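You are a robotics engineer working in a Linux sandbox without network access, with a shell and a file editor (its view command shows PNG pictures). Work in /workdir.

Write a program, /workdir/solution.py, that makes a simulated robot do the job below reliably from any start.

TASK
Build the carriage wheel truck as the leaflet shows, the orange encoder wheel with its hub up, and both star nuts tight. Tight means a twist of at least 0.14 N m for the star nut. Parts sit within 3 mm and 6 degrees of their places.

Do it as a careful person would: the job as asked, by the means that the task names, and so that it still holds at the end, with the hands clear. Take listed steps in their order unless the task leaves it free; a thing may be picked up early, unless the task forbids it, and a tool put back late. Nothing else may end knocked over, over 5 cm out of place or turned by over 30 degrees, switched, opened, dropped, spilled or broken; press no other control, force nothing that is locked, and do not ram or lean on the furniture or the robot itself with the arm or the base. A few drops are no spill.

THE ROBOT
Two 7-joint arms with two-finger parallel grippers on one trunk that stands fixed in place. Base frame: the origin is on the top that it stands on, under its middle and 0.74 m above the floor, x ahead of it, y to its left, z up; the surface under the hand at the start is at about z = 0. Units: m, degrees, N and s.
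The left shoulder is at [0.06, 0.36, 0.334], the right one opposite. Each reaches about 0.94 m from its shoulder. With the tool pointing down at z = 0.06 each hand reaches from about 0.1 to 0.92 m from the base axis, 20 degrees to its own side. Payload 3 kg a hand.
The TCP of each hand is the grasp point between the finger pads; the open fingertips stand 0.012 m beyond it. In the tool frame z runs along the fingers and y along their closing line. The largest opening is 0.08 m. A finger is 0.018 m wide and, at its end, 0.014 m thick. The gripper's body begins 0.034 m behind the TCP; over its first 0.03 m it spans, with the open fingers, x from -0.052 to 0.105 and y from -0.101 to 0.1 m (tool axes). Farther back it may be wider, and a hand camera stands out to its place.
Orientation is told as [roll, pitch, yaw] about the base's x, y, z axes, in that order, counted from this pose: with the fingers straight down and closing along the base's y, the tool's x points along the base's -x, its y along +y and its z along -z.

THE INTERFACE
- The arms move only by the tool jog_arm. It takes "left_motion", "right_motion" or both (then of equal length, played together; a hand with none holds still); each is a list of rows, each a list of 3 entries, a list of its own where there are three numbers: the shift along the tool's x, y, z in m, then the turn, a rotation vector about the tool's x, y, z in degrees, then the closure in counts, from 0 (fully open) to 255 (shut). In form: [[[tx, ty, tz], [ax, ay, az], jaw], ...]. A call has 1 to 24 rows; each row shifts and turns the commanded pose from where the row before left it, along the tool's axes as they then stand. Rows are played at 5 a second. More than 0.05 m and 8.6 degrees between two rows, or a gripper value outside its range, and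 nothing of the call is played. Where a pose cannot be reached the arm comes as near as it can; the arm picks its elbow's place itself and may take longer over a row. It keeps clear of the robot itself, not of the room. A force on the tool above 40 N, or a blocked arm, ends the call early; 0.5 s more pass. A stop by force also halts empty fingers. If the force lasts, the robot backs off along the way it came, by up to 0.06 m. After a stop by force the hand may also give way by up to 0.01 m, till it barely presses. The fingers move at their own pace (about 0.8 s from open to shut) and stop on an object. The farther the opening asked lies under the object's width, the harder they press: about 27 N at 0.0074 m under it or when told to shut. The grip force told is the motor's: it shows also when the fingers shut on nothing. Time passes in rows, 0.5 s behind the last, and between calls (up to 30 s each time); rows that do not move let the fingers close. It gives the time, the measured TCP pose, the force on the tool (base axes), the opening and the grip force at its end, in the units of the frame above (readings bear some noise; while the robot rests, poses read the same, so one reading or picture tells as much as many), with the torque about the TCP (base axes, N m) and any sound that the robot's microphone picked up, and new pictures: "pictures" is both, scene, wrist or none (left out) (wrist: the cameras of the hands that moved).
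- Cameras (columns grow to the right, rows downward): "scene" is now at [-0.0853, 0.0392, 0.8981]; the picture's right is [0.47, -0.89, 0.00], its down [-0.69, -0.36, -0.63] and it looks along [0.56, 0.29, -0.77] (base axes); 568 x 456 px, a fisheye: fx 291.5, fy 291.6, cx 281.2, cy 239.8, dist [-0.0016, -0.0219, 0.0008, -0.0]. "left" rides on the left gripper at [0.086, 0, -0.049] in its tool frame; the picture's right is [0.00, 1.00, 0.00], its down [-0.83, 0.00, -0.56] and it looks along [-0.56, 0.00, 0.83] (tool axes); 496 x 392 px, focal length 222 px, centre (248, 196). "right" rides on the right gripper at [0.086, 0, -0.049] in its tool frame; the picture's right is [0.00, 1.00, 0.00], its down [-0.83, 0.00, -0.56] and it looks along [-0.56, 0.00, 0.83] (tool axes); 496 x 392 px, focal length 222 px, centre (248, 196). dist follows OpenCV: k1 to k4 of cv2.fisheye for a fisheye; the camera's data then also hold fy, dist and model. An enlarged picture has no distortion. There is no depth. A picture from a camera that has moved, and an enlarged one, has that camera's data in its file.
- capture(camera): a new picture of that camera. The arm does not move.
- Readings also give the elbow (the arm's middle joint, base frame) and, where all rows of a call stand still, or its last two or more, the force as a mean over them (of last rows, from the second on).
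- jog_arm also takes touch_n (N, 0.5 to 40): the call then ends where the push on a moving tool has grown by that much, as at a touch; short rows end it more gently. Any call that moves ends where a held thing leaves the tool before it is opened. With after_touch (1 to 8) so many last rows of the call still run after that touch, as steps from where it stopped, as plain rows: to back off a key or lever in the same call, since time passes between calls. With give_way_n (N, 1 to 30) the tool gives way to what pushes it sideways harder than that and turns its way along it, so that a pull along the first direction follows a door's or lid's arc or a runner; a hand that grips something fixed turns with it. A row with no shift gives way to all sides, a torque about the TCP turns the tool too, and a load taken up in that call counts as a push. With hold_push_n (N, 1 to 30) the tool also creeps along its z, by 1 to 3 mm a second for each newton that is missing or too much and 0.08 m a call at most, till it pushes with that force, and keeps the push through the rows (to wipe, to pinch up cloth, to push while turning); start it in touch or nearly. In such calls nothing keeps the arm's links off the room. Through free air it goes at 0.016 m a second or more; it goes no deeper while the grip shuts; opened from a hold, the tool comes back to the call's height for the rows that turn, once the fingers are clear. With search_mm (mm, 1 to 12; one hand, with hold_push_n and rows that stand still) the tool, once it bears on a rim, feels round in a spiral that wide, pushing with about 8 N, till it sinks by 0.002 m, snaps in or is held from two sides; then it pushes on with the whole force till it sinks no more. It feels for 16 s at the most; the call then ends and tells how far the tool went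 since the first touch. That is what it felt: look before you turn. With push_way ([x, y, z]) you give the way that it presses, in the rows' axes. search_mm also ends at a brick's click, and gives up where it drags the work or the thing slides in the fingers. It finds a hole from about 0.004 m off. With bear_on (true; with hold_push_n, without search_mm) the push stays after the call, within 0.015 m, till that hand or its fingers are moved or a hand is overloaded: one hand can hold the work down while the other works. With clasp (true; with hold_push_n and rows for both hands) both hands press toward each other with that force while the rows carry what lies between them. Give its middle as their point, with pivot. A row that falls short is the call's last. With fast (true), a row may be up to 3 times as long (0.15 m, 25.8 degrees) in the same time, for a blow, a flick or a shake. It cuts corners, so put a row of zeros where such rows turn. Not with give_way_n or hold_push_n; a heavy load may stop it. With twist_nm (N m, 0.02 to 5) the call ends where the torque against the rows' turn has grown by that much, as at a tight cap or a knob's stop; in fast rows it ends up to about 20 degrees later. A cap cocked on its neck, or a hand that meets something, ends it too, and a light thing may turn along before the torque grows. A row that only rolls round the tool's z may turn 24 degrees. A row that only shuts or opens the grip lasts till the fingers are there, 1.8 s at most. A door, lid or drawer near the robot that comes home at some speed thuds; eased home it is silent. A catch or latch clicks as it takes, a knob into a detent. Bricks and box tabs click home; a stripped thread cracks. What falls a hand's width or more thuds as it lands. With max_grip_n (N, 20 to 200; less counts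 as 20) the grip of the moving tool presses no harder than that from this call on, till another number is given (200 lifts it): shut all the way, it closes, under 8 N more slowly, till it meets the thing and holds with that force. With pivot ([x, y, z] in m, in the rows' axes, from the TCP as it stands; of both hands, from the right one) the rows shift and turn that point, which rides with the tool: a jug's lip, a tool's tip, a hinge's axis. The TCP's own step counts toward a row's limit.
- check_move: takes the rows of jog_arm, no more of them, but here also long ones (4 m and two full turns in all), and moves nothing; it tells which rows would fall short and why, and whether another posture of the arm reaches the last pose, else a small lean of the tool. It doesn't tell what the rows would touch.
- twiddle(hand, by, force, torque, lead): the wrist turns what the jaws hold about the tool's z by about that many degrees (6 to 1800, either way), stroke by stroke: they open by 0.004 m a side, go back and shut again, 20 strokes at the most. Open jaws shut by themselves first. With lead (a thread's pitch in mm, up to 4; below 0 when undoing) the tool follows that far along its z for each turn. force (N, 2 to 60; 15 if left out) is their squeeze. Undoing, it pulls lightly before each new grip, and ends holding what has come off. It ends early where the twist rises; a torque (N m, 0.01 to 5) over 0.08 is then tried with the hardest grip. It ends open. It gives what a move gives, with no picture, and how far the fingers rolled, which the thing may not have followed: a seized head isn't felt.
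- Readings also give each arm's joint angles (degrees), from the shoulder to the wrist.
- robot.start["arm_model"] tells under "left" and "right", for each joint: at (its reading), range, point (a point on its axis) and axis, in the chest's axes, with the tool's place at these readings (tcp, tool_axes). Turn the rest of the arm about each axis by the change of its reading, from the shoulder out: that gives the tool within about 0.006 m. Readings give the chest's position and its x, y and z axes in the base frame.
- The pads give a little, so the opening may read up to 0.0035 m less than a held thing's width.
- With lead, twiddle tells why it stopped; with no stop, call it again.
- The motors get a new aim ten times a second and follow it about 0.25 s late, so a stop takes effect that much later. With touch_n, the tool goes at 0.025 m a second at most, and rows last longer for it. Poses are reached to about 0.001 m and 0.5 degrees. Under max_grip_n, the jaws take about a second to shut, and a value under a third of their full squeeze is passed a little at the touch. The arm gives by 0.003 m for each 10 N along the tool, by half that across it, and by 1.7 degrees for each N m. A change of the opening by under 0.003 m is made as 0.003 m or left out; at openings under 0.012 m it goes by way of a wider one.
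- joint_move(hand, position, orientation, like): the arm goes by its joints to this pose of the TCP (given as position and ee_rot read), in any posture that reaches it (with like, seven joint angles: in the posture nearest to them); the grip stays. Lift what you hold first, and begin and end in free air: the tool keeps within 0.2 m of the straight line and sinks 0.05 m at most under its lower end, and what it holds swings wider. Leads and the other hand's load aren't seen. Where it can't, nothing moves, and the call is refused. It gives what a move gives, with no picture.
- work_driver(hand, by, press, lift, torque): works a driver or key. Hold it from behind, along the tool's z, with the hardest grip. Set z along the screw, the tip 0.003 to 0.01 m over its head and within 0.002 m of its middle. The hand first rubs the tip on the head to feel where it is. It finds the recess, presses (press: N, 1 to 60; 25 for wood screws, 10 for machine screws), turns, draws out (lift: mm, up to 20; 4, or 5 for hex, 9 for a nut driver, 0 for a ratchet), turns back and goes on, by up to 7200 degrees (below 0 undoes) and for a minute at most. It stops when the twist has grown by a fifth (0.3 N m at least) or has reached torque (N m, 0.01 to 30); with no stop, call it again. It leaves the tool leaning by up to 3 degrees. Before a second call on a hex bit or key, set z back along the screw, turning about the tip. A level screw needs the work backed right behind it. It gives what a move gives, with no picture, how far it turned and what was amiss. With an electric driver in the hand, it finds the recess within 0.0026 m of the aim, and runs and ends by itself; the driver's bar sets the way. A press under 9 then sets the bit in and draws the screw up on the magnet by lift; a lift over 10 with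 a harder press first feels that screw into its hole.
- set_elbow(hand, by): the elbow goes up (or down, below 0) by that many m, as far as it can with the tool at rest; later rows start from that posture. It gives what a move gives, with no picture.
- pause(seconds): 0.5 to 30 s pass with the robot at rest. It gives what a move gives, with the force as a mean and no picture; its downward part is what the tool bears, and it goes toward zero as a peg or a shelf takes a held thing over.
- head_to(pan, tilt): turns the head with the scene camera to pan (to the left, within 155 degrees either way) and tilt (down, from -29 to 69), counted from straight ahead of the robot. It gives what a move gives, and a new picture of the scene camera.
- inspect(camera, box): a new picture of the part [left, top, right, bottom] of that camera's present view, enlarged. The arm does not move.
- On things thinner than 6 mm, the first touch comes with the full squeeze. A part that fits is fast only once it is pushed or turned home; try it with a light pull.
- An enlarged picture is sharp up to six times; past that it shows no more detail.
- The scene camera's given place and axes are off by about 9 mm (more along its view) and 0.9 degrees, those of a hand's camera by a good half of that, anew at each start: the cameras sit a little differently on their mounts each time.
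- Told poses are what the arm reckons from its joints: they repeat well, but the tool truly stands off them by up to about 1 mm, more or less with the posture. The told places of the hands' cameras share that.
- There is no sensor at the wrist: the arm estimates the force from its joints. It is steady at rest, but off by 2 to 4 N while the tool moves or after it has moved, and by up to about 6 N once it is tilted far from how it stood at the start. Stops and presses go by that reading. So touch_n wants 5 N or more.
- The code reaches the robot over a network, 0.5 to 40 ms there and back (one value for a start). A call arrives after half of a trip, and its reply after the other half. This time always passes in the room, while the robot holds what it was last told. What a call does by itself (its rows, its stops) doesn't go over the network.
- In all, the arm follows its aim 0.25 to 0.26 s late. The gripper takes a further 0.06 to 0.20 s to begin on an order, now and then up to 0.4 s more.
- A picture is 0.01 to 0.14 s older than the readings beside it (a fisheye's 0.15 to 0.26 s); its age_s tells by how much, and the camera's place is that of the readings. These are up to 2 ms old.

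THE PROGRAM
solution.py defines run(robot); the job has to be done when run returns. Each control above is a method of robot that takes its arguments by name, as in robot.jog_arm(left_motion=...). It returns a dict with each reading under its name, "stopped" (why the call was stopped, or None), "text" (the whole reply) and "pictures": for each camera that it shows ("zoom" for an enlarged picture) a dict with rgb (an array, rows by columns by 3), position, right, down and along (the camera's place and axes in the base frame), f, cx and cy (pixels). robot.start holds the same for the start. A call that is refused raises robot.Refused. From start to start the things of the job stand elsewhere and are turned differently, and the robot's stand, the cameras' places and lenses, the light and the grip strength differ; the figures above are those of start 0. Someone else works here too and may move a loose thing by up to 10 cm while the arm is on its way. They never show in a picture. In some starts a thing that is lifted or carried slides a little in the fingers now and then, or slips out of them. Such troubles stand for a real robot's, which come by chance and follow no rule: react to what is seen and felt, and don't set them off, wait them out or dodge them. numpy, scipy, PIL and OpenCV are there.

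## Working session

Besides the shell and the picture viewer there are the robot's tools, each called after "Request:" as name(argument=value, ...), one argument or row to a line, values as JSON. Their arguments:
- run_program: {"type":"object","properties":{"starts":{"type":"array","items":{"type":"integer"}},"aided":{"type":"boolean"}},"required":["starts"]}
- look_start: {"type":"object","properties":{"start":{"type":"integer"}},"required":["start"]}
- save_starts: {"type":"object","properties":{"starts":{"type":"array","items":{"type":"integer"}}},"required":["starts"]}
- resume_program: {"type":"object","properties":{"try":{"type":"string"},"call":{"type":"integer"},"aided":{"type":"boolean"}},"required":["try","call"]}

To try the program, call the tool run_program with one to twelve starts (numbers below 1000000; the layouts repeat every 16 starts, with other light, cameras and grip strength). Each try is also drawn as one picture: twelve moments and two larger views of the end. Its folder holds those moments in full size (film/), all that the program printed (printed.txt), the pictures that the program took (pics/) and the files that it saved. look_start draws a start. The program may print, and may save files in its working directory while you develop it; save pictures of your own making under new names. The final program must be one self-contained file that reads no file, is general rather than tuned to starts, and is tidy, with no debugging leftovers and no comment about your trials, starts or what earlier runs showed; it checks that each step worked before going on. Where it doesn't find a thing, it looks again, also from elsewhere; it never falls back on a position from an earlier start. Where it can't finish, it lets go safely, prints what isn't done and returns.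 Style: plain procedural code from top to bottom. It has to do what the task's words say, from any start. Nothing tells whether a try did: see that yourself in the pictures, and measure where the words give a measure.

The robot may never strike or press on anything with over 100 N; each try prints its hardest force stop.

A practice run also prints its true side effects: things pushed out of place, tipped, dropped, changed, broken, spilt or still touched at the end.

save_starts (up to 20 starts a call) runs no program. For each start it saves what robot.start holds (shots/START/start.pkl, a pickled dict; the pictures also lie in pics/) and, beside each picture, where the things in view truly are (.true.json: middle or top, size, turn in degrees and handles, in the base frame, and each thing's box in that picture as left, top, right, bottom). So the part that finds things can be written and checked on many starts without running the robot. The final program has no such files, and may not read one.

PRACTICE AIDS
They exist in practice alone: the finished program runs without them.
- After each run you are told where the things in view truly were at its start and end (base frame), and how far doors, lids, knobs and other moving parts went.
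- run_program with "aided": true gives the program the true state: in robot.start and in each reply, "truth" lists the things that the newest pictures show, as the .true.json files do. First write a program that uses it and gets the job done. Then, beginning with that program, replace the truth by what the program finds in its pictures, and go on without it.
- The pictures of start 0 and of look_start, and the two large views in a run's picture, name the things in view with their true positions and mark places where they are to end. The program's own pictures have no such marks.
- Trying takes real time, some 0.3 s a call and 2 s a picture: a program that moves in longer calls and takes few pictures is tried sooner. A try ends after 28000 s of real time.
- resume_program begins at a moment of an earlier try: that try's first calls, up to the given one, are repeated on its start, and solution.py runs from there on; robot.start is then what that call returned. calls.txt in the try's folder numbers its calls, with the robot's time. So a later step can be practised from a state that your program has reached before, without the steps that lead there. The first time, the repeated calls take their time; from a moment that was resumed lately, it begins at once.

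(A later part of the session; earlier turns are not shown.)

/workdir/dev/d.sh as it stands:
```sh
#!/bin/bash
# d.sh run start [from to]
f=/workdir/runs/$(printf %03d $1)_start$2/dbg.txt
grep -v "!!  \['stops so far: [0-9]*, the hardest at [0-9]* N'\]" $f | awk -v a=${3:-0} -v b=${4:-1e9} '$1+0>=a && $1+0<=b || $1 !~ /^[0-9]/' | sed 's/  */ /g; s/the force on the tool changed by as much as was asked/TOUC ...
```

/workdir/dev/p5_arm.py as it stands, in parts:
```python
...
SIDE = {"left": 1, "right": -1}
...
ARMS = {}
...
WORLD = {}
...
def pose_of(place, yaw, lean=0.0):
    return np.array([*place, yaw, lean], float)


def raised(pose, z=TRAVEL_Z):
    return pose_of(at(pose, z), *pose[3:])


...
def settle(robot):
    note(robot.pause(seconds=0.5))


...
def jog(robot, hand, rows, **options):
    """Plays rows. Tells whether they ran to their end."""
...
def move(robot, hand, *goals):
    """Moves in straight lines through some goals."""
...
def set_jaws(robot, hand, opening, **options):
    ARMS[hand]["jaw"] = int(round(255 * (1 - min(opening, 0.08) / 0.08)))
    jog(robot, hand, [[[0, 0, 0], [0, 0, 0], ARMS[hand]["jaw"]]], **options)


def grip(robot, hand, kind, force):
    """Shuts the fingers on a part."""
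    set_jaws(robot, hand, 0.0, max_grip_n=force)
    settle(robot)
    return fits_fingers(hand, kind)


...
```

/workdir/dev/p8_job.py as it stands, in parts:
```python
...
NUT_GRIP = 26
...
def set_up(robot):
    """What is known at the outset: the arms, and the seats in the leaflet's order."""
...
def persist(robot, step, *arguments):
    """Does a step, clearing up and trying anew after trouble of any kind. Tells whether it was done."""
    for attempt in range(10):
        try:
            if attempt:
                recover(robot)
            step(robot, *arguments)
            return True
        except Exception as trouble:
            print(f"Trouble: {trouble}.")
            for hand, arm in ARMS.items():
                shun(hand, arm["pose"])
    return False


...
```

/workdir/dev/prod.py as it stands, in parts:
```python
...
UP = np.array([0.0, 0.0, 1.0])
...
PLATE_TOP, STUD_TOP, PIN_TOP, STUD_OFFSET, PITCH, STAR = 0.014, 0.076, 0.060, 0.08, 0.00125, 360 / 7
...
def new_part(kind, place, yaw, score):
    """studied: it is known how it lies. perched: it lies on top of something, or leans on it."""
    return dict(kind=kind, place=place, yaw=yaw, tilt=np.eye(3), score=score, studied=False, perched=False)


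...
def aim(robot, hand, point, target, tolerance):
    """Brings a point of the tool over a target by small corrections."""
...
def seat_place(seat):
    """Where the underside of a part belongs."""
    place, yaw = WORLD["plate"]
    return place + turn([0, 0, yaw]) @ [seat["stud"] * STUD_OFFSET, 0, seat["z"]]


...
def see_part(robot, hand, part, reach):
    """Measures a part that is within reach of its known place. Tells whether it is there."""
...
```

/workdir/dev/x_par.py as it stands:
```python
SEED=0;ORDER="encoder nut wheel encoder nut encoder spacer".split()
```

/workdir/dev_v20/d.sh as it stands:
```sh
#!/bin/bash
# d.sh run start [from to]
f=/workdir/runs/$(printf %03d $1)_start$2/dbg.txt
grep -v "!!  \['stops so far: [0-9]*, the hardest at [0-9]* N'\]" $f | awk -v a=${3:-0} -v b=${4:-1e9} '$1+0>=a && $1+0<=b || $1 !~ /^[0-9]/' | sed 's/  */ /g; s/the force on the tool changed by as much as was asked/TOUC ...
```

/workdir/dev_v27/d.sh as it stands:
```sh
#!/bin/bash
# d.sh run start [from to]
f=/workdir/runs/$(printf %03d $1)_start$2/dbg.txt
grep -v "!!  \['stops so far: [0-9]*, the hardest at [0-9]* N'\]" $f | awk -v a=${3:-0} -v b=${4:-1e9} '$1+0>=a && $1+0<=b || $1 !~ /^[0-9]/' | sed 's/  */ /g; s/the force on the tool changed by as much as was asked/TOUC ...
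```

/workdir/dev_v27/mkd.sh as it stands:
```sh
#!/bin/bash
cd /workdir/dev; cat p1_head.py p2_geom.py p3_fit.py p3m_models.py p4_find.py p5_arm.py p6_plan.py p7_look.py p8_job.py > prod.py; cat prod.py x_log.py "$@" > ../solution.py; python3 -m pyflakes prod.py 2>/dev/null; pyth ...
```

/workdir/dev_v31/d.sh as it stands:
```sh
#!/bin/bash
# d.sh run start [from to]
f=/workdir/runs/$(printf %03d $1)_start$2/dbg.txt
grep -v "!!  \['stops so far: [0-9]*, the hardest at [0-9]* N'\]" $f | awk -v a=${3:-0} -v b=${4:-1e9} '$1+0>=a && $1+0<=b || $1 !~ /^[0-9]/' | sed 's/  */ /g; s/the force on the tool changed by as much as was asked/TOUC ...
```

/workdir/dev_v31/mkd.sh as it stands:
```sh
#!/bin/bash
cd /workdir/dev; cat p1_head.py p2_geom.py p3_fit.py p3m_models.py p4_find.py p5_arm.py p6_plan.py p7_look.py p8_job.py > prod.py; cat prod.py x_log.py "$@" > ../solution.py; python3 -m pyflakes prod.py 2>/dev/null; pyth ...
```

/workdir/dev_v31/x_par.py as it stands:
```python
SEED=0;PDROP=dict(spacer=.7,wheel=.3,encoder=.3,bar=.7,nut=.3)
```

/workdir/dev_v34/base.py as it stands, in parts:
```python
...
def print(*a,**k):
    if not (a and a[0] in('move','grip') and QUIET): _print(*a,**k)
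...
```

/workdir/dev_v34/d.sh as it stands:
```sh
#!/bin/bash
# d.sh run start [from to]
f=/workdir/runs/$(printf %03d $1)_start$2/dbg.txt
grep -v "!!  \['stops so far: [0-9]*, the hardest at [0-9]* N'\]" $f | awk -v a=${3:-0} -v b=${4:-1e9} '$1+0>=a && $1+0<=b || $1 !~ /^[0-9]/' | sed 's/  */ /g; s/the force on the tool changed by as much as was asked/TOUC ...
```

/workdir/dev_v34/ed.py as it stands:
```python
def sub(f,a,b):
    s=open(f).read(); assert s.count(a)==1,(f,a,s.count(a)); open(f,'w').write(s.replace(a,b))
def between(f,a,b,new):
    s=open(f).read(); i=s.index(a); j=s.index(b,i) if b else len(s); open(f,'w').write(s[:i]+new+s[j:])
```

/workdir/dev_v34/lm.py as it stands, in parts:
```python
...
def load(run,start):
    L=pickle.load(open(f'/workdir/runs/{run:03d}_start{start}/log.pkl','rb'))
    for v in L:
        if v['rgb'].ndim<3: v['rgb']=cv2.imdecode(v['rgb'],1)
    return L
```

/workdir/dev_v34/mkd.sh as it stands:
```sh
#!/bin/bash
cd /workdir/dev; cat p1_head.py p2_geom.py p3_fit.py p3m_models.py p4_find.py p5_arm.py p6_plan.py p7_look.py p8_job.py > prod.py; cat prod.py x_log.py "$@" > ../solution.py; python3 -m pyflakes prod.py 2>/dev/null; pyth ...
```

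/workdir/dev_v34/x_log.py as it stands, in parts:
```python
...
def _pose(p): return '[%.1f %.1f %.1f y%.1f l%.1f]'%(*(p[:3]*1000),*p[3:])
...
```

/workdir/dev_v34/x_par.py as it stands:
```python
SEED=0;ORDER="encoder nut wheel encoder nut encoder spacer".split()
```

Request:
run_program(
  starts=[84,85,86,87,88,89,90,91],
)

```text
start 84: the program ran to its end; ended at 1201 s after 1104 calls; force stops 0; side effects: none; picture: runs/037_start84/film.png
truly, at the start (base frame, m): truck plate middle [0.294, 0.107, 0.038], turned -92.0 degrees; grooved wheel middle [0.428, 0.263, 0.009], turned -57.0 degrees; brass spacer middle [0.402, -0.03, 0.005], turned -6.0 degrees; grooved wheel middle [0.233, -0.112, 0.009], turned -14.0 degrees; encoder wheel middle [0.021, -0.228, 0.013], turned -81.0 degrees; keeper bar middle [0.342, -0.217, 0.005], turned -99.0 degrees; star nut middle [0.086, 0.138, 0.008], turned -134.0 degrees; star nut middle [0.139, -0.042, 0.008], turned -69.0 degrees; leaflet middle [0.555, -0.04, 0.133], turned -94.0 degrees
truly, at the end (base frame, m): truck plate middle [0.295, 0.107, 0.038], turned -92.0 degrees; brass spacer middle [0.298, 0.187, 0.047], turned 75.0 degrees; grooved wheel middle [0.293, 0.027, 0.033], turned -73.0 degrees; grooved wheel middle [0.298, 0.187, 0.033], turned 65.0 degrees; keeper bar middle [0.295, 0.107, 0.057], turned -92.0 degrees; star nut middle [0.292, 0.027, 0.071], turned -146.0 degrees; star nut middle [0.298, 0.187, 0.071], turned -123.0 degrees
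112 Trouble: the wheel is no longer there.
454 Trouble: the fingers did not get round the nut.
483 Trouble: the arm fell short.
499 Trouble: the arm fell short.
520 Trouble: the arm fell short.
542 Trouble: the arm fell short.
838 Trouble: the fingers did not get round the nut.
1120 The truck is built and both star nuts are tight.
1151 TEST grip 24.0 twist [0.37] nut turned -0.4
1192 TEST grip 24.0 twist [0.36] nut turned -0.1
real 1253 cpu 75 pics 187 checks 177 calls 1104 elbow 0.44

start 85: the program ran to its end; ended at 1310 s after 1145 calls; force stops 0; side effects: none; picture: runs/037_start85/film.png
truly, at the start (base frame, m): truck plate middle [0.239, -0.049, 0.038], turned 91.0 degrees; grooved wheel middle [0.497, 0.137, 0.009], turned -36.0 degrees; brass spacer middle [0.381, -0.211, 0.005], turned 86.0 degrees; grooved wheel middle [0.281, -0.25, 0.009], turned 2.0 degrees; encoder wheel middle [0.409, -0.309, 0.013], turned -125.0 degrees; keeper bar middle [0.404, -0.019, 0.005], turned -89.0 degrees; star nut middle [0.3, 0.252, 0.008], turned -88.0 degrees; star nut middle [0.44, -0.191, 0.008], turned -120.0 degrees; leaflet middle [0.615, -0.153, 0.133], turned -79.0 degrees
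truly, at the end (base frame, m): truck plate middle [0.24, -0.047, 0.038], turned 90.0 degrees; brass spacer middle [0.239, 0.033, 0.047], turned -17.0 degrees; grooved wheel middle [0.241, -0.127, 0.033], turned -92.0 degrees; grooved wheel middle [0.239, 0.033, 0.033], turned 10.0 degrees; keeper bar middle [0.239, -0.047, 0.057], turned -90.0 degrees; star nut middle [0.239, 0.033, 0.071], turned 177.0 degrees; star nut middle [0.24, -0.127, 0.071], turned -14.0 degrees; eyelet bar middle [0.42, 0.85, 0.014], turned -96.0 degrees
186 Trouble: the wheel is no longer there.
572 Trouble: the arm fell short.
903 Trouble: the nut has slipped out of the fingers.
1222 The truck is built and both star nuts are tight.
1267 TEST grip 21.9 twist [0.11 0.03 0.21] nut turned -0.2
1301 TEST grip 21.8 twist [0.32] nut turned 0.2
real 1379 cpu 94 pics 199 checks 92 calls 1145 elbow 0.44

start 86: the program ran to its end; ended at 1140 s after 969 calls; force stops 0; side effects: none; picture: runs/037_start86/film.png
truly, at the start (base frame, m): truck plate middle [0.3, -0.072, 0.038], turned -90.0 degrees; brass spacer middle [0.449, -0.157, 0.005], turned -98.0 degrees; grooved wheel middle [0.288, 0.132, 0.009], turned -64.0 degrees; brass spacer middle [0.491, -0.171, 0.005], turned -114.0 degrees; brass spacer middle [0.399, -0.106, 0.005], turned 52.0 degrees; grooved wheel middle [0.188, -0.126, 0.009], turned -113.0 degrees; encoder wheel middle [0.289, -0.32, 0.013], turned -85.0 degrees; keeper bar middle [0.463, 0.165, 0.005], turned 101.0 degrees; star nut middle [0.204, 0.198, 0.008], turned 128.0 degrees; star nut middle [0.324, -0.399, 0.008], turned 58.0 degrees; leaflet middle [0.649, -0.022, 0.133], turned -85.0 degrees
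truly, at the end (base frame, m): truck plate middle [0.298, -0.071, 0.038], turned -91.0 degrees; brass spacer middle [0.298, 0.009, 0.047], turned -113.0 degrees; grooved wheel middle [0.296, -0.15, 0.033], turned -61.0 degrees; brass spacer middle [0.296, -0.151, 0.047], turned 137.0 degrees; grooved wheel middle [0.299, 0.009, 0.033], turned -171.0 degrees; encoder wheel middle [0.298, -0.071, 0.039], turned -1.0 degrees; keeper bar middle [0.298, -0.07, 0.057], turned 89.0 degrees; star nut middle [0.297, -0.151, 0.071], turned 73.0 degrees; star nut middle [0.299, 0.009, 0.071], turned 123.0 degrees; eyelet bar middle [0.42, 0.85, 0.014], turned -96.0 degrees
217 Trouble: the spacer has slid too far in the fingers.
376 Trouble: the arm fell short.
1050 The truck is built and both star nuts are tight.
1084 TEST grip 41.3 twist [0.29] nut turned 0.1
1131 TEST grip 41.1 twist [0.21] nut turned -0.2
real 1271 cpu 61 pics 168 checks 80 calls 969 elbow 0.43

start 87: the program ran to its end; ended at 1109 s after 951 calls; force stops 0; side effects: none; picture: runs/037_start87/film.png
truly, at the start (base frame, m): truck plate middle [0.267, 0.057, 0.038], turned -88.0 degrees; grooved wheel middle [0.405, 0.44, 0.009], turned 46.0 degrees; grooved wheel middle [0.169, -0.041, 0.009], turned -80.0 degrees; encoder wheel middle [0.305, -0.339, 0.013], turned 39.0 degrees; keeper bar middle [0.374, 0.037, 0.005], turned 73.0 degrees; star nut middle [0.406, 0.19, 0.008], turned -80.0 degrees; star nut middle [0.445, -0.21, 0.008], turned 177.0 degrees; leaflet middle [0.568, 0.163, 0.133], turned -95.0 degrees
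truly, at the end (base frame, m): truck plate middle [0.266, 0.057, 0.038], turned -89.0 degrees; grooved wheel middle [0.268, -0.022, 0.033], turned -27.0 degrees; brass spacer middle [0.264, 0.137, 0.047], turned -115.0 degrees; grooved wheel middle [0.264, 0.137, 0.033], turned -8.0 degrees; keeper bar middle [0.266, 0.057, 0.057], turned 91.0 degrees; star nut middle [0.264, 0.137, 0.071], turned 179.0 degrees; star nut middle [0.268, -0.023, 0.071], turned 109.0 degrees
1029 The truck is built and both star nuts are tight.
1064 TEST grip 44.1 twist [0.74] nut turned 0.0
1099 TEST grip 43.9 twist [0.5] nut turned -0.1
real 1216 cpu 65 pics 168 checks 75 calls 951 elbow 0.38

start 88: the program ran to its end; ended at 1092 s after 982 calls; force stops 0; side effects: none; picture: runs/037_start88/film.png
truly, at the start (base frame, m): truck plate middle [0.3, 0.101, 0.038], turned -90.0 degrees; grooved wheel middle [0.412, 0.187, 0.009], turned 69.0 degrees; grooved wheel middle [0.352, -0.199, 0.009], turned 165.0 degrees; encoder wheel middle [0.424, -0.01, 0.013], turned 16.0 degrees; keeper bar middle [0.088, 0.129, 0.005], turned -95.0 degrees; star nut middle [0.191, 0.119, 0.008], turned 143.0 degrees; star nut middle [0.229, -0.074, 0.008], turned -64.0 degrees; leaflet middle [0.624, 0.08, 0.133], turned -84.0 degrees
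truly, at the end (base frame, m): truck plate middle [0.298, 0.101, 0.038], turned -89.0 degrees; brass spacer middle [0.298, 0.18, 0.047], turned 72.0 degrees; grooved wheel middle [0.299, 0.02, 0.033], turned 12.0 degrees; grooved wheel middle [0.297, 0.181, 0.033], turned -171.0 degrees; encoder wheel middle [0.298, 0.101, 0.039], turned 71.0 degrees; keeper bar middle [0.297, 0.1, 0.057], turned -89.0 degrees; star nut middle [0.297, 0.181, 0.071], turned 50.0 degrees; star nut middle [0.299, 0.021, 0.071], turned -69.0 degrees
707 Trouble: the nut is no longer there.
709 Trouble: no nut was found in reach.
1020 The truck is built and both star nuts are tight.
1055 TEST grip 28.8 twist [0.23] nut turned -0.1
1083 TEST grip 28.7 twist [0.36] nut turned 0.1
real 1192 cpu 64 pics 163 checks 108 calls 982 elbow 0.37

start 89: the program ran to its end; ended at 1094 s after 923 calls; force stops 0; side effects: none; picture: runs/037_start89/film.png
truly, at the start (base frame, m): truck plate middle [0.293, -0.056, 0.038], turned -87.0 degrees; grooved wheel middle [0.4, -0.189, 0.009], turned 63.0 degrees; brass spacer middle [0.358, -0.303, 0.005], turned -142.0 degrees; grooved wheel middle [0.279, -0.496, 0.009], turned 156.0 degrees; encoder wheel middle [0.322, -0.231, 0.013], turned -11.0 degrees; keeper bar middle [0.423, -0.035, 0.005], turned -81.0 degrees; star nut middle [0.331, 0.298, 0.008], turned 11.0 degrees; star nut middle [0.298, -0.325, 0.008], turned 99.0 degrees; leaflet middle [0.614, -0.065, 0.133], turned -75.0 degrees
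truly, at the end (base frame, m): truck plate middle [0.291, -0.055, 0.038], turned -89.0 degrees; brass spacer middle [0.289, 0.024, 0.047], turned 64.0 degrees; grooved wheel middle [0.292, -0.136, 0.033], turned 107.0 degrees; grooved wheel middle [0.289, 0.025, 0.033], turned -130.0 degrees; keeper bar middle [0.29, -0.055, 0.057], turned -89.0 degrees; star nut middle [0.292, -0.135, 0.071], turned 0.0 degrees; star nut middle [0.289, 0.025, 0.071], turned 112.0 degrees; eyelet bar middle [0.42, 0.85, 0.014], turned -96.0 degrees
1007 The truck is built and both star nuts are tight.
1046 TEST grip 39.4 twist [0.34] nut turned -0.2
1085 TEST grip 39.9 twist [0.43] nut turned 0.3
real 1227 cpu 64 pics 163 checks 92 calls 923 elbow 0.42

start 90: the program ran to its end; ended at 1264 s after 1151 calls; force stops 0; side effects: none; picture: runs/037_start90/film.png
truly, at the start (base frame, m): truck plate middle [0.341, 0.097, 0.038], turned -7.0 degrees; grooved wheel middle [0.416, 0.275, 0.009], turned -35.0 degrees; grooved wheel middle [0.224, -0.278, 0.009], turned -158.0 degrees; encoder wheel middle [0.106, 0.077, 0.013], turned -75.0 degrees; keeper bar middle [0.423, -0.078, 0.005], turned 75.0 degrees; star nut middle [0.346, 0.347, 0.008], turned -166.0 degrees; star nut middle [0.532, -0.121, 0.008], turned -126.0 degrees; leaflet middle [0.66, 0.209, 0.133], turned -92.0 degrees
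truly, at the end (base frame, m): truck plate middle [0.346, 0.096, 0.038], turned -4.0 degrees; brass spacer middle [0.266, 0.101, 0.047], turned 92.0 degrees; grooved wheel middle [0.425, 0.091, 0.033], turned -53.0 degrees; grooved wheel middle [0.266, 0.102, 0.033], turned -130.0 degrees; encoder wheel middle [0.346, 0.096, 0.039], turned -173.0 degrees; keeper bar middle [0.345, 0.095, 0.057], turned 176.0 degrees; star nut middle [0.266, 0.102, 0.071], turned -136.0 degrees; star nut middle [0.426, 0.091, 0.071], turned 171.0 degrees
44 Trouble: the spacer has slipped out of the fingers.
714 Trouble: the nut is not seen in the middle of the fingers.
1038 Trouble: the nut is not seen in the middle of the fingers.
1180 The truck is built and both star nuts are tight.
1218 TEST grip 22.2 twist [0.01 0.33] nut turned 0.4
1256 TEST grip 21.7 twist [0.4] nut turned 0.4
real 1355 cpu 82 pics 188 checks 126 calls 1151 elbow 0.41

start 91: the program ran to its end; ended at 1085 s after 939 calls; force stops 0; side effects: none; picture: runs/037_start91/film.png
truly, at the start (base frame, m): truck plate middle [0.258, 0.038, 0.038], turned -94.0 degrees; grooved wheel middle [0.113, 0.213, 0.009], turned 134.0 degrees; brass spacer middle [0.493, 0.041, 0.005], turned -111.0 degrees; brass spacer middle [0.553, -0.241, 0.005], turned 118.0 degrees; grooved wheel middle [0.35, -0.243, 0.009], turned 60.0 degrees; encoder wheel middle [0.156, -0.09, 0.013], turned 41.0 degrees; keeper bar middle [0.434, 0.096, 0.005], turned 100.0 degrees; star nut middle [0.211, 0.208, 0.008], turned 91.0 degrees; star nut middle [0.439, -0.055, 0.008], turned 11.0 degrees; leaflet middle [0.648, 0.014, 0.133], turned -94.0 degrees
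truly, at the end (base frame, m): truck plate middle [0.258, 0.037, 0.038], turned -95.0 degrees; grooved wheel middle [0.265, 0.117, 0.033], turned -54.0 degrees; brass spacer middle [0.264, 0.117, 0.047], turned -55.0 degrees; grooved wheel middle [0.251, -0.042, 0.033], turned 54.0 degrees; encoder wheel middle [0.258, 0.037, 0.039], turned 45.0 degrees; keeper bar middle [0.258, 0.037, 0.057], turned 85.0 degrees; star nut middle [0.265, 0.117, 0.071], turned 97.0 degrees; star nut middle [0.251, -0.042, 0.071], turned -38.0 degrees
146 Trouble: the wheel is no longer there.
1008 The truck is built and both star nuts are tight.
1045 TEST grip 25.2 twist [0.48] nut turned 0.2
1075 TEST grip 24.8 twist [0.22] nut turned -0.0
real 1186 cpu 67 pics 168 checks 98 calls 939 elbow 0.37
```

```bash
cd /workdir/dev; W=290 ./d.sh 37 84 436 600; echo; W=290 ./d.sh 37 84 822 862
```

```text
 436.8 #545 lowered [294.7 107.0 68.5 y87.8 l-0.1] to 69.0
 436.8 #545 let_go right
 441.8 #550 goto right [236.4 104.2 135.0 y177.9 l0.0] of 60 checks 126 elbows [[6, 30, 66], [0, -19, 61]]
 442.8 #552 plate right [295.24 106.53 0.69] 87.88 v97 sh 0.51 0.51
 442.8 #553 seat bar -0.47 v98 sh 0.83
 442.8 #553 fill ('nut', -1)
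 442.8 #553 pick ('nut', -1)
 442.8 #553 look_about
 446.9 #562 goto right [143.6 -41.8 17.0 y195.3 l0.0] of 28 checks 133 elbows [[6, 30, 66], [-3, -31, 64]]
 447.9 #564 stock 99 nut(145,-40)2.3
 447.9 #565 part True nut [139.03 -42.65 -0.1 ] 20.9 v100 sh 0.92
 452.4 #569 part True nut [139.02 -42.32 0.11] 20.7 v101 sh 0.94
 452.4 #569 aim [-0.02 0.02 0.39]
 454.4 #570 !! ["right hand out of reach, approached as far as the arm can: row 4 (row 4: the arm would meet the robot's body; short by 0.004 m and 0.0 degrees)"] [('[139.0 -42.2 40.9 y195.4 l-0.2]', 0.044, [0.0, 0.9, 0.1])]
 454.4 #570 >>> Trouble: the fingers did not get round the nut.
 454.4 #570 recover
 456.9 #573 fill ('nut', -1)
 456.9 #573 pick ('nut', -1)
 456.9 #573 look_about
 474.1 #580 goto left [348.5 101.9 135.0 y-2.1 l0.0] of 52 checks 136 elbows [[-3, 19, 59], [-11, -55, 53]]
 475.1 #582 plate left [294.22 107.13 0.17] 88.16 v102 sh 0.72 0.72
 478.0 #584 goto left [139.0 -42.3 17.1 y-63.9 l0.0] of 34 checks 137 elbows [[-3, 25, 63], [-11, -55, 53]]
 479.0 #586 stock 103 nut(138,-39)2.9
 479.0 #587 part True nut [138.85 -42.33 -0.09] 21.2 v104 sh 0.92
 482.7 #589 !! ["left hand out of reach, approached as far as the arm can: row 1 (row 1: the arm would meet the robot's body; short by 0.023 m and 0.0 degrees)"] [('[138.9 -42.5 75.9 y-63.8 l0.0]', 0.0441, [1.6, 0.5, -0.5])]
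 482.7 #589 >>> Trouble: the arm fell short.
 482.7 #589 recover
 484.6 #592 fill ('nut', -1)
 484.6 #592 pick ('nut', -1)
 484.6 #592 look_about
 489.2 #595 goto left [347.5 102.7 135.0 y-1.8 l0.0] of 52 checks 139 elbows [[13, 35, 65], [-11, -55, 53]]
 490.2 #597 plate left [294.32 107.25 0.44] 88.10 v105 sh 0.62 0.62
 495.4 #599 goto left [138.8 -42.3 16.9 y-168.9 l-0.0] of 33 checks 140 elbows [[5, 26, 65], [-11, -55, 53]]
 496.4 #601 stock 106 nut(146,-40)2.1
 496.4 #602 part True nut [138.85 -42.36 -0.18] 21.1 v107 sh 0.80
 499.3 #604 !! ["left hand out of reach, approached as far as the arm can: row 1 (row 1: the arm would meet the robot's body; short by 0.023 m and 0.0 degrees)"] [('[139.0 -42.6 75.9 y-169.0 l0.2]', 0.0441, [1.0, 1.0, 0.6])]
 499.3 #604 >>> Trouble: the arm fell short.
 499.3 #604 recover
 501.2 #607 fill ('nut', -1)
 501.2 #607 pick ('nut', -1)
 501.2 #607 look_about
 508.5 #610 goto left [347.6 102.8 135.0 y-1.9 l0.0] of 52 checks 142 elbows [[12, 34, 65], [-11, -55, 53]]
 509.5 #612 plate left [294.18 107.09 0.46] 88.15 v108 sh 0.62 0.62
 516.0 #615 goto left [138.8 -42.4 16.8 y-198.9 l-0.0] of 33 checks 143 elbows [[6, 26, 65], [-11, -55, 53]]
 517.0 #617 stock 109 nut(144,-42)2.5
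 517.0 #618 part True nut [138.49 -42.09 -0.16] 21.1 v110 sh 0.88
 519.8 #620 !! ["left hand out of reach, approached as far as the arm can: row 1 (row 1: the arm would meet the robot's body; short by 0.025 m and 0.0 degrees)"] [('[139.0 -42.3 76.6 y-199.2 l0.0]', 0.0441, [1.1, 1.8, 1.4])]
 519.8 #620 >>> Trouble: the arm fell short.
 519.8 #620 recover
 521.7 #623 fill ('nut', -1)
 521.7 #623 pick ('nut', -1)
 521.7 #623 look_about
 530.3 #627 goto left [347.4 102.7 135.0 y-1.9 l0.0] of 52 checks 145 elbows [[12, 34, 65], [-11, -55, 53]]
 531.3 #629 plate left [294.32 107.31 0.5 ] 88.17 v111 sh 0.65 0.64
 538.6 #632 goto left [138.5 -42.1 16.8 y-229.0 l-0.0] of 33 checks 146 elbows [[6, 26, 65], [-11, -55, 53]]
 539.6 #634 stock 112 nut(140,-43)2.9
 539.6 #635 part True nut [138.65 -42.06 -0.22] 21.0 v113 sh 0.89
 542.4 #637 !! ["left hand out of reach, approached as far as the arm can: row 1 (row 1: the arm would meet the robot's body; short by 0.025 m and 0.0 degrees)"] [('[138.9 -42.3 77.0 y-229.1 l0.3]', 0.0441, [-0.7, 0.1, 0.5])]
 542.4 #637 >>> Trouble: the arm fell short.
 542.4 #637 recover
 544.3 #640 fill ('nut', -1)
 544.3 #640 pick ('nut', -1)
 544.3 #640 look_about
 565.0 #648 goto right [235.6 104.3 135.0 y178.2 l0.0] of 60 checks 149 elbows [[-11, 56, 53], [24, -28, 59]]
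 566.0 #650 plate right [294.98 106.51 0.68] 87.96 v114 sh 0.51 0.51
 568.9 #652 goto right [88.6 138.2 17.0 y101.7 l0.0] of 65 checks 150 elbows [[-11, 56, 53], [16, -21, 61]]
 569.9 #654 stock 115 nut(89,133)2.2
 569.9 #655 part True nut [ 86.44 138.17 -0.06] 7.6 v116 sh 0.88
 573.0 #659 part True nut [ 86.25 138.19 0.05] 7.5 v117 sh 0.88
 573.0 #659 aim [ 0.25 -0.29 -0.45]
 577.9 #663 held True [ 0.01 0. 17.67] lean -0.1 skew -93.93 w 0.0312 v118 sh 0.92
 579.6 #666 put_on right ('nut', -1)
 579.6 #666 thread_on right ('nut', -1)
 582.1 #668 goto right [292.1 26.5 83.4 y89.0 l-0.1] of 21 checks 152 elbows [[-11, 56, 53], [16, -28, 63]]
 583.1 #670 held True [ 0.39 -0.03 17.45] lean -0.2 skew -93.81 w 0.0312 v119 sh 0.93
 585.0 #673 held True [ 0.47 -0.01 17.41] lean -0.3 skew -93.88 w 0.0312 v120 sh 0.92
 585.0 #674 stays True [-0.47 0.36 0.28] v121 sh 0.44
 588.5 #678 aim [-0.19 -0.06 0.41]
 590.2 #679 !! ['row 5 (right hand): TOUCH'] [('[292.2 26.7 87.6 y88.8 l-0.2]', 0.0312, [-1.0, 2.2, 0.7])]
 590.2 #679 lowered [292.2 26.7 87.6 y88.8 l-0.2] to 87.3
 591.2 #681 held True [ 0.53 -0.04 17.38] lean -0.4 skew -93.66 w 0.0312 v122 sh 0.91
 591.2 #681 let_go right
 592.9 #684 tighten ('nut', -1)
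 599.6 #687 goto right [236.3 103.7 135.0 y178.0 l0.0] of 60 checks 154 elbows [[-11, 56, 53], [22, -28, 61]]

 822.4 #824 goto right [236.6 103.8 135.0 y178.0 l0.0] of 60 checks 157 elbows [[-11, 56, 53], [22, -27, 61]]
 823.4 #826 plate right [295.21 106.53 0.55] 87.99 v143 sh 0.50 0.50
 823.4 #827 seat nut -0.09 v144 sh 0.83
 823.4 #827 fill ('nut', 1)
 823.4 #827 pick ('nut', 1)
 823.4 #827 look_about
 830.9 #830 goto right [138.7 -42.1 16.8 y16.1 l0.0] of 26 checks 158 elbows [[-11, 56, 53], [-4, -31, 64]]
 831.9 #832 stock 145 nut(139,-42)3.0 nut(69,24)1.5
 831.9 #833 part True nut [138.65 -42.55 -0.11] 20.8 v146 sh 0.89
 836.2 #837 part True nut [138.74 -42.35 0.09] 20.6 v147 sh 0.97
 836.2 #837 aim [-0.34 -0.45 -0.19]
 838.0 #838 !! ["right hand out of reach, approached as far as the arm can: row 4 (row 4: the arm would meet the robot's body; short by 0.004 m and 0.0 degrees)"] [('[138.4 -42.9 43.4 y16.1 l-0.3]', 0.0435, [-0.5, 1.1, 0.3])]
 838.0 #838 >>> Trouble: the fingers did not get round the nut.
 838.0 #838 recover
 840.5 #841 fill ('nut', 1)
 840.5 #841 pick ('nut', 1)
 840.5 #841 look_about
 847.1 #844 goto right [236.5 103.7 135.0 y178.0 l0.0] of 60 checks 160 elbows [[-11, 56, 53], [25, -29, 59]]
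 848.1 #846 plate right [295.03 106.98 0.72] 87.97 v148 sh 0.47 0.48
 849.9 #848 goto right [138.7 -42.4 17.1 y136.1 l-0.0] of 26 checks 161 elbows [[-11, 56, 53], [17, -36, 64]]
 850.9 #850 stock 149 nut(144,-47)2.3
 850.9 #851 part True nut [139.02 -42.89 -0.25] 20.9 v150 sh 0.93
 854.8 #855 part True nut [138.74 -42.22 -0.04] 21.0 v151 sh 0.90
 854.8 #855 aim [-0.24 0.12 -0.26]
 859.4 #859 held True [-0.29 -0.01 16.35] lean -0.1 skew -115.00 w 0.0312 v152 sh 0.88
```

```bash
cd /workdir/dev; W=200 ./d.sh 37 88 695 735; echo == 90; W=200 ./d.sh 37 90 560 760; W=200 ./d.sh 37 90 900 1070 | grep -E "goto|part|plate"
```

```text
 695.2 #662 part True nut [299.97 19.72 62.89] 20.4 v117 sh 0.80
 697.2 #666 goto left [354.1 98.9 135.0 y-0.0 l0.0] of 54 checks 76 elbows [[-3, 18, 59], [-11, -59, 50]]
 698.2 #668 plate left [299.21 99.68 0.8 ] 89.81 v118 sh 0.60 0.60
 698.2 #669 seat nut 0.22 v119 sh 0.73
 698.2 #669 fill ('nut', 1)
 698.2 #669 pick ('nut', 1)
 698.2 #669 look_about
 702.1 #672 goto left [188.4 121.6 17.0 y-16.7 l0.0] of 29 checks 77 elbows [[-15, 31, 58], [-11, -59, 50]]
 703.1 #674 stock 120 nut(198,114)1.1
 703.1 #675 part True nut [190.46 117.92 -0.09] 27.1 v121 sh 0.86
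 706.6 #679 part False nut [190.46 117.92 -0.09] 27.1 v122 sh 0.13
 706.6 #679 >>> Trouble: the nut is no longer there.
 706.6 #679 recover
 708.6 #682 fill ('nut', 1)
 708.6 #682 pick ('nut', 1)
 708.6 #682 look_about
 708.6 #682 >>> Trouble: no nut was found in reach.
 708.6 #682 recover
 710.2 #683 fill ('nut', 1)
 710.2 #683 pick ('nut', 1)
 710.2 #683 survey
 717.5 #693 stock 122 nut(96,100)2.0
 717.5 #693 look_about
 729.0 #697 goto left [353.8 98.9 135.0 y-0.2 l0.0] of 54 checks 80 elbows [[2, 22, 63], [-11, -59, 50]]
 730.0 #699 plate left [299.54 99.57 0.89] 89.97 v123 sh 0.67 0.66
 732.5 #713 goto left [96.0 100.0 18.9 y0.0 l15.0] of 27 checks 93 elbows [[-12, 34, 60], [-11, -59, 50]]
 733.5 #715 stock 124 nut(92,99)1.4
 733.5 #716 part True nut [94.1 97.4 0.07] 31.5 v125 sh 0.80
== 90
 560.1 #644 held True [ 0.21 -0.03 16.86] lean -0.1 skew -41.11 w 0.0313 v118 sh 0.91
 560.1 #645 stays True [-0.64 0.62 0.3 ] v119 sh 0.77
 574.2 #661 aim [ 0.74 -0.35 0.33]
 575.7 #662 lowered [419.8 88.1 86.7 y-8.6 l-0.2] to 86.6
 576.7 #664 held True [ 0.37 -0.01 16.9 ] lean -0.4 skew -41.78 w 0.0313 v120 sh 0.87
 576.7 #664 let_go right
 578.4 #667 tighten ('nut', -1)
 584.6 #670 goto right [344.1 152.7 135.0 y83.4 l0.0] of 48 checks 100 elbows [[6, 31, 66], [26, -25, 57]]
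 585.6 #672 plate right [340.04 97.01 0.56] 173.31 v121 sh 0.73 0.73
 585.6 #673 seat nut 7.58 v122 sh 0.89
 589.9 #675 goto right [419.5 87.7 79.6 y12.7 l0.0] of 141 checks 101 elbows [[6, 31, 66], [30, -31, 55]]
 598.5 #685 aim [ 0.11 0.22 -0.04]
 601.0 #688 part True nut [420.23 88.07 70.06] 0.5 v123 sh 0.89
 613.3 #695 part True nut [420.29 87.75 69.7 ] 26.3 v124 sh 0.88
 625.7 #702 part True nut [420.28 87.26 69.5 ] -0.9 v125 sh 0.84
 639.0 #709 part True nut [420.45 87.17 68.85] 24.9 v126 sh 0.87
 651.4 #716 part True nut [420.12 86.38 68.26] -0.3 v127 sh 0.87
 663.9 #723 part True nut [418.23 85.13 67.71] 19.8 v128 sh 0.89
 676.3 #730 part True nut [414.45 86.53 67.55] -4.1 v129 sh 0.86
 688.7 #737 part True nut [414.76 87.74 66.88] 21.0 v130 sh 0.88
 701.6 #744 part True nut [415.83 89.97 66.58] 8.3 v131 sh 0.87
 714.0 #751 part False nut [419.49 87.68 66.12] 0.0 v132 sh 0.30
 714.0 #751 >>> Trouble: the nut is not seen in the middle of the fingers.
 714.0 #751 recover
 715.9 #754 fill ('nut', -1)
 715.9 #754 tighten ('nut', -1)
 732.5 #761 goto left [329.6 46.2 135.0 y-96.7 l0.0] of 46 checks 104 elbows [[9, 28, 65], [5, -31, 66]]
 733.6 #763 plate left [349.04 99.32 0.7 ] 174.09 v133 sh 0.62 0.62
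 733.6 #764 seat nut 3.92 v134 sh 0.83
 739.1 #766 goto left [428.6 91.1 79.7 y-119.7 l0.0] of 141 checks 105 elbows [[6, 16, 60], [5, -31, 66]]
 754.5 #784 aim [-0.61 -0.48 -0.22]
 757.1 #787 part True nut [428.14 90.13 66.47] 38.4 v135 sh 0.90
 925.1 #910 goto left [340.2 48.8 135.0 y-95.5 l0.0] of 46 checks 112 elbows [[-2, 18, 60], [5, -31, 66]]
 926.1 #912 plate left [349.38 99.6 1. ] 174.42 v155 sh 0.64 0.65
 931.1 #915 goto left [269.8 107.4 80.0 y-133.9 l0.0] of 141 checks 113 elbows [[-13, 20, 55], [5, -31, 66]]
 937.0 #922 part True nut [269. 106.71 70.55] 3.4 v157 sh 0.87
 949.1 #929 part True nut [269.16 106.91 69.89] 28.6 v158 sh 0.86
 961.6 #936 part True nut [269.27 107. 69.68] 2.2 v159 sh 0.88
 974.1 #943 part True nut [268.9 107.26 69.21] 28.2 v160 sh 0.90
 986.7 #950 part True nut [270.09 111.82 68.83] 48.9 v161 sh 0.81
 999.6 #957 part True nut [270.01 108.92 68.39] 24.2 v162 sh 0.83
1012.3 #964 part True nut [274.2 110.55 67.84] -1.4 v163 sh 0.88
1024.8 #971 part True nut [273.02 108.75 67.48] 24.6 v164 sh 0.88
1037.8 #978 part False nut [269.76 107.38 67.31] 0.0 v165 sh 0.21
1044.6 #984 goto left [339.9 48.6 135.0 y-95.6 l0.0] of 46 checks 115 elbows [[-2, 18, 59], [5, -31, 66]]
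1045.6 #986 plate left [346.54 96. 1.04] 176.16 v166 sh 0.62 0.62
1049.5 #989 goto left [266.7 101.4 80.0 y-164.9 l0.0] of 141 checks 116 elbows [[-12, 21, 57], [5, -31, 66]]
1055.5 #996 part True nut [266.32 101.11 67.14] 2.2 v168 sh 0.87
1067.5 #1003 part True nut [266.47 100.86 66.58] 30.7 v169 sh 0.86
```

```bash
cd /workdir/runs/037_start90; ls; head -3 calls.txt | cut -c1-400; awk '$1+0>=936 && $1+0<=980' calls.txt | cut -c1-200 | head -50
```

```text
calls.txt
dbg.txt
film
film.png
log.pkl
pics
printed.txt
solution.py
1 0.9 s jog_arm
2 1.7 s jog_arm
3 4.7 s jog_arm
936 961.6 s inspect
937 962.9 s jog_arm
938 963.9 s pause
939 967.6 s jog_arm
940 968.9 s jog_arm
941 973.0 s jog_arm
942 974.1 s pause
943 974.1 s inspect
944 975.3 s jog_arm
945 976.3 s pause
946 980.2 s jog_arm
947 981.6 s jog_arm
948 985.7 s jog_arm
949 986.7 s pause
950 986.7 s inspect
951 988.4 s jog_arm
952 989.4 s pause
953 993.1 s jog_arm
954 994.5 s jog_arm
955 998.6 s jog_arm
956 999.6 s pause
957 999.6 s inspect
958 1000.9 s jog_arm
959 1001.9 s pause
960 1005.6 s jog_arm
961 1007.1 s jog_arm
962 1011.3 s jog_arm
963 1012.3 s pause
964 1012.4 s inspect
965 1013.6 s jog_arm
966 1014.6 s pause
967 1018.4 s jog_arm
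968 1019.7 s jog_arm
969 1023.8 s jog_arm
970 1024.8 s pause
971 1024.8 s inspect
972 1026.6 s jog_arm
973 1027.6 s pause
974 1031.3 s jog_arm
975 1032.6 s jog_arm
976 1036.8 s jog_arm
977 1037.8 s pause
978 1037.8 s inspect
979 1039.0 s pause
980 1039.0 s check_move
```

```bash
cd /workdir/dev; python3 - <<'EOF'
import pickle,numpy as np
L=pickle.load(open('/workdir/runs/037_start90/log.pkl','rb'));v=L[160]
open('x_par.py','w').write('MOUNT=(np.array(%r),np.array(%r));PLATE=(np.array(%r),%r)\n'%(v['mount'][0].tolist(),v['mount'][1].tolist(),v['plate'][0].tolist(),float(v['plate'][1])))
EOF
cat > x_walk.py <<'EOF'
def _run(robot):
    robot.start['pictures']={h:robot.capture(camera=h)['pictures'][h] for h in SIDE}
    set_up(robot);h='left';a=ARMS[h];a.update(mount=MOUNT,calibrated=True,jaw=int(round(255*(1-.044/.08))));WORLD['plate']=PLATE
    seat=WORLD['seats'][-1];start=pose_of((*seat_place(seat)[:2],0),-133.9+2.5*STAR);height=0.0068
    def rep(tag):
        nut=new_part('nut',seat_place(seat)+height*UP,0,1);ok=see_part(robot,h,nut,0.008)
        r=ST['last'];print(tag,_pose(a['pose']),'w',a['opening'],'F',r[h+'_force'],'M',r[h+'_moment'][2],'nut',ok,nut['place']*1e3,'%.1f'%nut['yaw'],'J',r[h+'_joint angles'])
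    settle(robot);rep('start')
    for i in range(6):
        grip(robot,h,'nut',NUT_GRIP);rep(' grip')
        step=-UP@a['axes']*2.5*STAR/16
        jog(robot,h,[[(step/360*PITCH).tolist(),step.tolist(),a['jaw']]]*16);rep(' turn')
        set_jaws(robot,h,0.044);rep(' open');height-=0.00045
        move(robot,h,raised(start,0.080+height));settle(robot);rep('back')
EOF
./mkd.sh x_par.py x_walk.py; ls ../runs | tail -2
```

```text
1825 prod.py
037_start90
037_start91
```

Request:
resume_program(
  try="037_start90",
  call=943,
)

```text
start 90: the program ran to its end; ended at 1058 s after 64 calls; force stops 0; side effects: none; picture: runs/038_start90/film.png
truly, at the start (base frame, m): truck plate middle [0.341, 0.097, 0.038], turned -7.0 degrees; grooved wheel middle [0.416, 0.275, 0.009], turned -35.0 degrees; grooved wheel middle [0.224, -0.278, 0.009], turned -158.0 degrees; encoder wheel middle [0.106, 0.077, 0.013], turned -75.0 degrees; keeper bar middle [0.423, -0.078, 0.005], turned 75.0 degrees; star nut middle [0.346, 0.347, 0.008], turned -166.0 degrees; star nut middle [0.532, -0.121, 0.008], turned -126.0 degrees; leaflet middle [0.66, 0.209, 0.133], turned -92.0 degrees
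truly, at the end (base frame, m): truck plate middle [0.35, 0.1, 0.038], turned -6.0 degrees; grooved wheel middle [0.43, 0.091, 0.033], turned -55.0 degrees; grooved wheel middle [0.271, 0.109, 0.033], turned -133.0 degrees; keeper bar middle [0.35, 0.099, 0.057], turned 174.0 degrees; star nut middle [0.271, 0.108, 0.074], turned 139.0 degrees; star nut middle [0.43, 0.091, 0.071], turned 168.0 degrees; leaflet middle [0.66, 0.209, 0.133], turned -92.0 degrees
6.9 y-133.8 l-1.2] w 0.0313 F [-8.1, 3.1, 3.5] M -0.06 nut True [272.08 109.89  68.  ] -1.1 J [-30.3, -31.9, 97.1, 162.3, 71.2, 34.7, -132.9]
1011  open [270.5 108.3 86.8 y-133.8 l-1.2] w 0.0443 F [-0.6, -1.5, 0.2] M -0.07 nut True [272.09 109.98  67.98] -1.4 J [-30.3, -31.8, 97.1, 162.3, 71.1, 34.7, -132.8]
1016 back [272.4 105.5 85.4 y-5.3 l-0.3] w 0.0443 F [-0.6, 0.2, -0.1] M 0.13 nut True [271.4  109.84  67.89] -0.2 J [-28.2, -47.1, 97.9, 160.7, 80.3, 47.2, -7.4]
1019  grip [272.7 108.0 85.5 y-5.2 l-0.4] w 0.0307 F [-0.4, 6.0, 0.1] M 0.0 nut True [270.46 108.2   68.15] -2.0 J [-28.2, -47.1, 97.8, 161.0, 80.2, 47.1, -7.5]
1023  turn [270.5 107.1 84.9 y-134.0 l-0.5] w 0.0307 F [-8.1, 3.1, 1.3] M 0.08 nut True [272.07 108.83  67.65] 23.2 J [-31.1, -32.4, 98.3, 161.7, 70.2, 35.0, -131.8]
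1025  open [270.4 107.2 84.9 y-134.0 l-0.5] w 0.0437 F [-0.9, -0.5, -1.4] M 0.06 nut True [271.98 108.83  67.68] 23.1 J [-31.1, -32.3, 98.3, 161.8, 70.1, 35.0, -131.8]
1030 back [272.2 105.2 85.0 y-5.2 l-0.2] w 0.0437 F [-0.5, -0.7, -0.6] M -0.15 nut True [270.89 108.    67.34] 22.0 J [-28.4, -46.8, 98.0, 160.7, 80.0, 46.9, -7.3]
1033  grip [272.4 107.8 85.0 y-5.1 l-0.2] w 0.0307 F [-2.1, 4.6, 0.6] M -0.22 nut True [270.88 107.92  67.36] 22.6 J [-28.4, -46.8, 97.9, 160.8, 79.7, 47.0, -7.1]
1037  turn [270.1 106.9 84.7 y-134.1 l-0.6] w 0.0307 F [-6.9, 3.5, -0.6] M 0.11 nut True [271.3  108.17  67.06] -1.8 J [-30.9, -32.6, 98.5, 161.9, 71.5, 34.8, -132.7]
1039  open [270.0 106.9 84.7 y-134.2 l-0.6] w 0.0437 F [0.0, -0.2, -0.5] M 0.08 nut True [271.26 108.16  67.1 ] -2.1 J [-31.0, -32.5, 98.5, 161.9, 71.4, 34.7, -132.8]
1044 back [272.1 105.7 85.1 y-5.0 l-0.4] w 0.0437 F [-1.8, 0.4, -0.3] M 0.05 nut True [270.61 107.8   67.07] -1.6 J [-28.1, -47.5, 98.0, 160.7, 80.4, 47.4, -7.1]
1047  grip [272.1 107.5 85.1 y-4.9 l-0.4] w 0.0313 F [-1.6, 5.8, 0.2] M 0.1 nut True [270.4  107.62  67.08] -1.4 J [-28.1, -47.5, 97.9, 160.9, 80.2, 47.5, -7.0]
1051  turn [270.3 107.0 84.7 y-133.6 l-0.4] w 0.0313 F [-7.8, 2.6, -1.4] M 0.09 nut True [271.61 108.44  66.74] 24.3 J [-30.9, -32.7, 98.5, 161.9, 71.5, 34.6, -132.1]
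1053  open [270.3 107.0 84.7 y-133.7 l-0.4] w 0.0443 F [-0.4, -0.9, -1.5] M 0.06 nut True [271.65 108.44  66.78] 24.4 J [-30.8, -32.6, 98.6, 161.9, 71.6, 34.4, -132.2]
1058 back [271.6 106.0 85.6 y-5.1 l0.2] w 0.0443 F [-0.6, -0.7, -1.0] M 0.04 nut True [270.61 107.9   66.61] 23.5 J [-28.4, -47.0, 97.7, 160.7, 80.1, 47.7, -7.5]
real 136 cpu 9 pics 25 checks 0 calls 64 elbow 0.54
```

```bash
cd /workdir/runs/038_start90; head -12 printed.txt | sed 's/  */ /g' | cut -c1-190
```

```text
975 start [272.3 109.5 86.7 y-5.4 l0.1] w 0.0443 F [-0.7, 0.4, -1.1] M 0.11 nut True [269.03 107.34 69.05] 28.1 J [-28.1, -46.7, 97.2, 161.0, 78.8, 47.3, -7.1]
978 grip [272.1 107.9 86.8 y-5.4 l0.0] w 0.0307 F [-0.4, -4.8, -1.1] M 0.06 nut True [268.95 108.14 69.14] 27.4 J [-28.0, -46.7, 97.3, 160.9, 78.9, 47.3, -7.0]
982 turn [269.0 109.8 86.2 y-133.9 l-0.2] w 0.0304 F [-11.6, 0.0, -1.3] M -0.07 nut True [270.68 111.56 68.59] -1.8 J [-29.9, -31.2, 97.3, 162.6, 69.5, 33.5, -131.2]
983 open [269.0 109.8 86.2 y-133.8 l-0.2] w 0.0434 F [-0.4, -1.2, -1.3] M -0.09 nut True [270.68 111.56 68.6 ] -1.7 J [-30.0, -31.1, 97.3, 162.6, 69.5, 33.4, -131.1]
989 back [273.1 107.4 87.2 y-5.4 l-0.3] w 0.0434 F [-2.7, -0.7, -1.5] M -0.07 nut True [269.93 111.25 68.8 ] -1.2 J [-28.0, -47.1, 97.4, 160.8, 79.3, 47.3, -7.1]
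992 grip [273.3 110.3 87.3 y-5.3 l-0.3] w 0.031 F [-2.9, 7.7, 1.1] M -0.08 nut True [269.47 110.69 68.99] -0.6 J [-27.9, -47.1, 97.2, 161.1, 79.1, 47.3, -7.1]
996 turn [269.7 108.0 86.7 y-134.1 l-1.0] w 0.031 F [-15.1, 3.4, 3.7] M 0.11 nut True [272.34 110.81 68.54] 25.5 J [-30.2, -31.6, 97.3, 162.3, 70.8, 34.3, -132.5]
997 open [269.6 108.0 86.6 y-134.1 l-0.9] w 0.0437 F [-1.2, 0.1, -1.4] M 0.06 nut True [272.3 110.85 68.49] 25.8 J [-30.2, -31.5, 97.3, 162.3, 70.7, 34.2, -132.4]
1003 back [273.2 107.0 87.4 y-5.5 l-0.8] w 0.0437 F [-0.4, 0.5, -0.5] M 0.09 nut True [271.65 110.17 68.38] 24.9 J [-27.7, -46.5, 97.5, 161.1, 79.6, 46.2, -7.2]
1005 grip [273.2 109.7 87.3 y-5.4 l-0.8] w 0.0313 F [-0.2, 6.5, 0.8] M 0.03 nut True [271.12 109.89 68.27] 24.3 J [-27.7, -46.6, 97.3, 161.3, 79.3, 46.3, -7.1]
1010 turn [270.6 108.3 86.9 y-133.8 l-1.2] w 0.0313 F [-8.1, 3.1, 3.5] M -0.06 nut True [272.08 109.89 68. ] -1.1 J [-30.3, -31.9, 97.1, 162.3, 71.2, 34.7, -132.9]
1011 open [270.5 108.3 86.8 y-133.8 l-1.2] w 0.0443 F [-0.6, -1.5, 0.2] M -0.07 nut True [272.09 109.98 67.98] -1.4 J [-30.3, -31.8, 97.1, 162.3, 71.1, 34.7, -132.8]
```

```bash
cd /workdir/dev; cat > e44.py <<'EOF'
from ed import *
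sub('p8_job.py','''        settle(robot)
        nut = new_part("nut", seat_place(seat) + height * UP, 0.0, 1.0)
''','''        settle(robot)
        aim(robot, hand, np.zeros(3), start[:3] + height * UP, 0.001)
        nut = new_part("nut", seat_place(seat) + height * UP, 0.0, 1.0)
''')
sub('p8_job.py','for attempt in range(10):\n        try:','for attempt in range(16):\n        try:')
EOF
PYTHONPATH=. python3 e44.py; ./mkd.sh; cp prod.py ../solution.py; cp -r /workdir/dev /workdir/dev_v39; cd ..; awk 'length>120' solution.py; grep -n -E "open\(|pickle|truth|print\(|import " solution.py; sed -n '/^def tighten/,/^# ---/p' solution.py
```

```text
1826 prod.py
7:import cv2
8:import numpy as np
9:from scipy.ndimage import gaussian_filter1d
10:from scipy.spatial.transform import Rotation
1811:            print(f"Trouble: {trouble}.")
1826:    print("Not done: " + ", ".join(missing) + "." if missing else "The truck is built and both star nuts are tight.")
def tighten(robot, seat):
    """Runs a nut down its stud until it is tight. Returns the hand that did it."""
    hand, height, (_, start, end) = go_over_nut(robot, seat)
    stroke = start[3] - end[3]
    move(robot, hand, raised(start, start[2] + height + 0.02))
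    settle(robot)
    aim(robot, hand, np.zeros(3), start[:3] + (height + 0.018) * UP, 0.0004)
    if not shift(robot, hand, -0.018 * UP, touch_n=9):
        raise Trouble("the fingers did not get round the nut")
    yaw = None
    for _ in range(int((height / PITCH + 3) * 360 / stroke)):
        settle(robot)
        aim(robot, hand, np.zeros(3), start[:3] + height * UP, 0.001)
        nut = new_part("nut", seat_place(seat) + height * UP, 0.0, 1.0)
        if not see_part(robot, hand, nut, 0.003):
            raise Trouble("the nut is not seen in the middle of the fingers")
        if yaw is not None and abs(wrap(nut["yaw"] - yaw, STAR)) < 6:
            rise(robot, hand, raised(ARMS[hand]["pose"]))
            return hand
        turn_nut(robot, hand, stroke)
        yaw, height = nut["yaw"], max(0.0, height - stroke / 360 * PITCH)
        move(robot, hand, raised(start, start[2] + height))
    raise Trouble("the nut does not get tight")


# ---------------------------------------------------------------- the job
```

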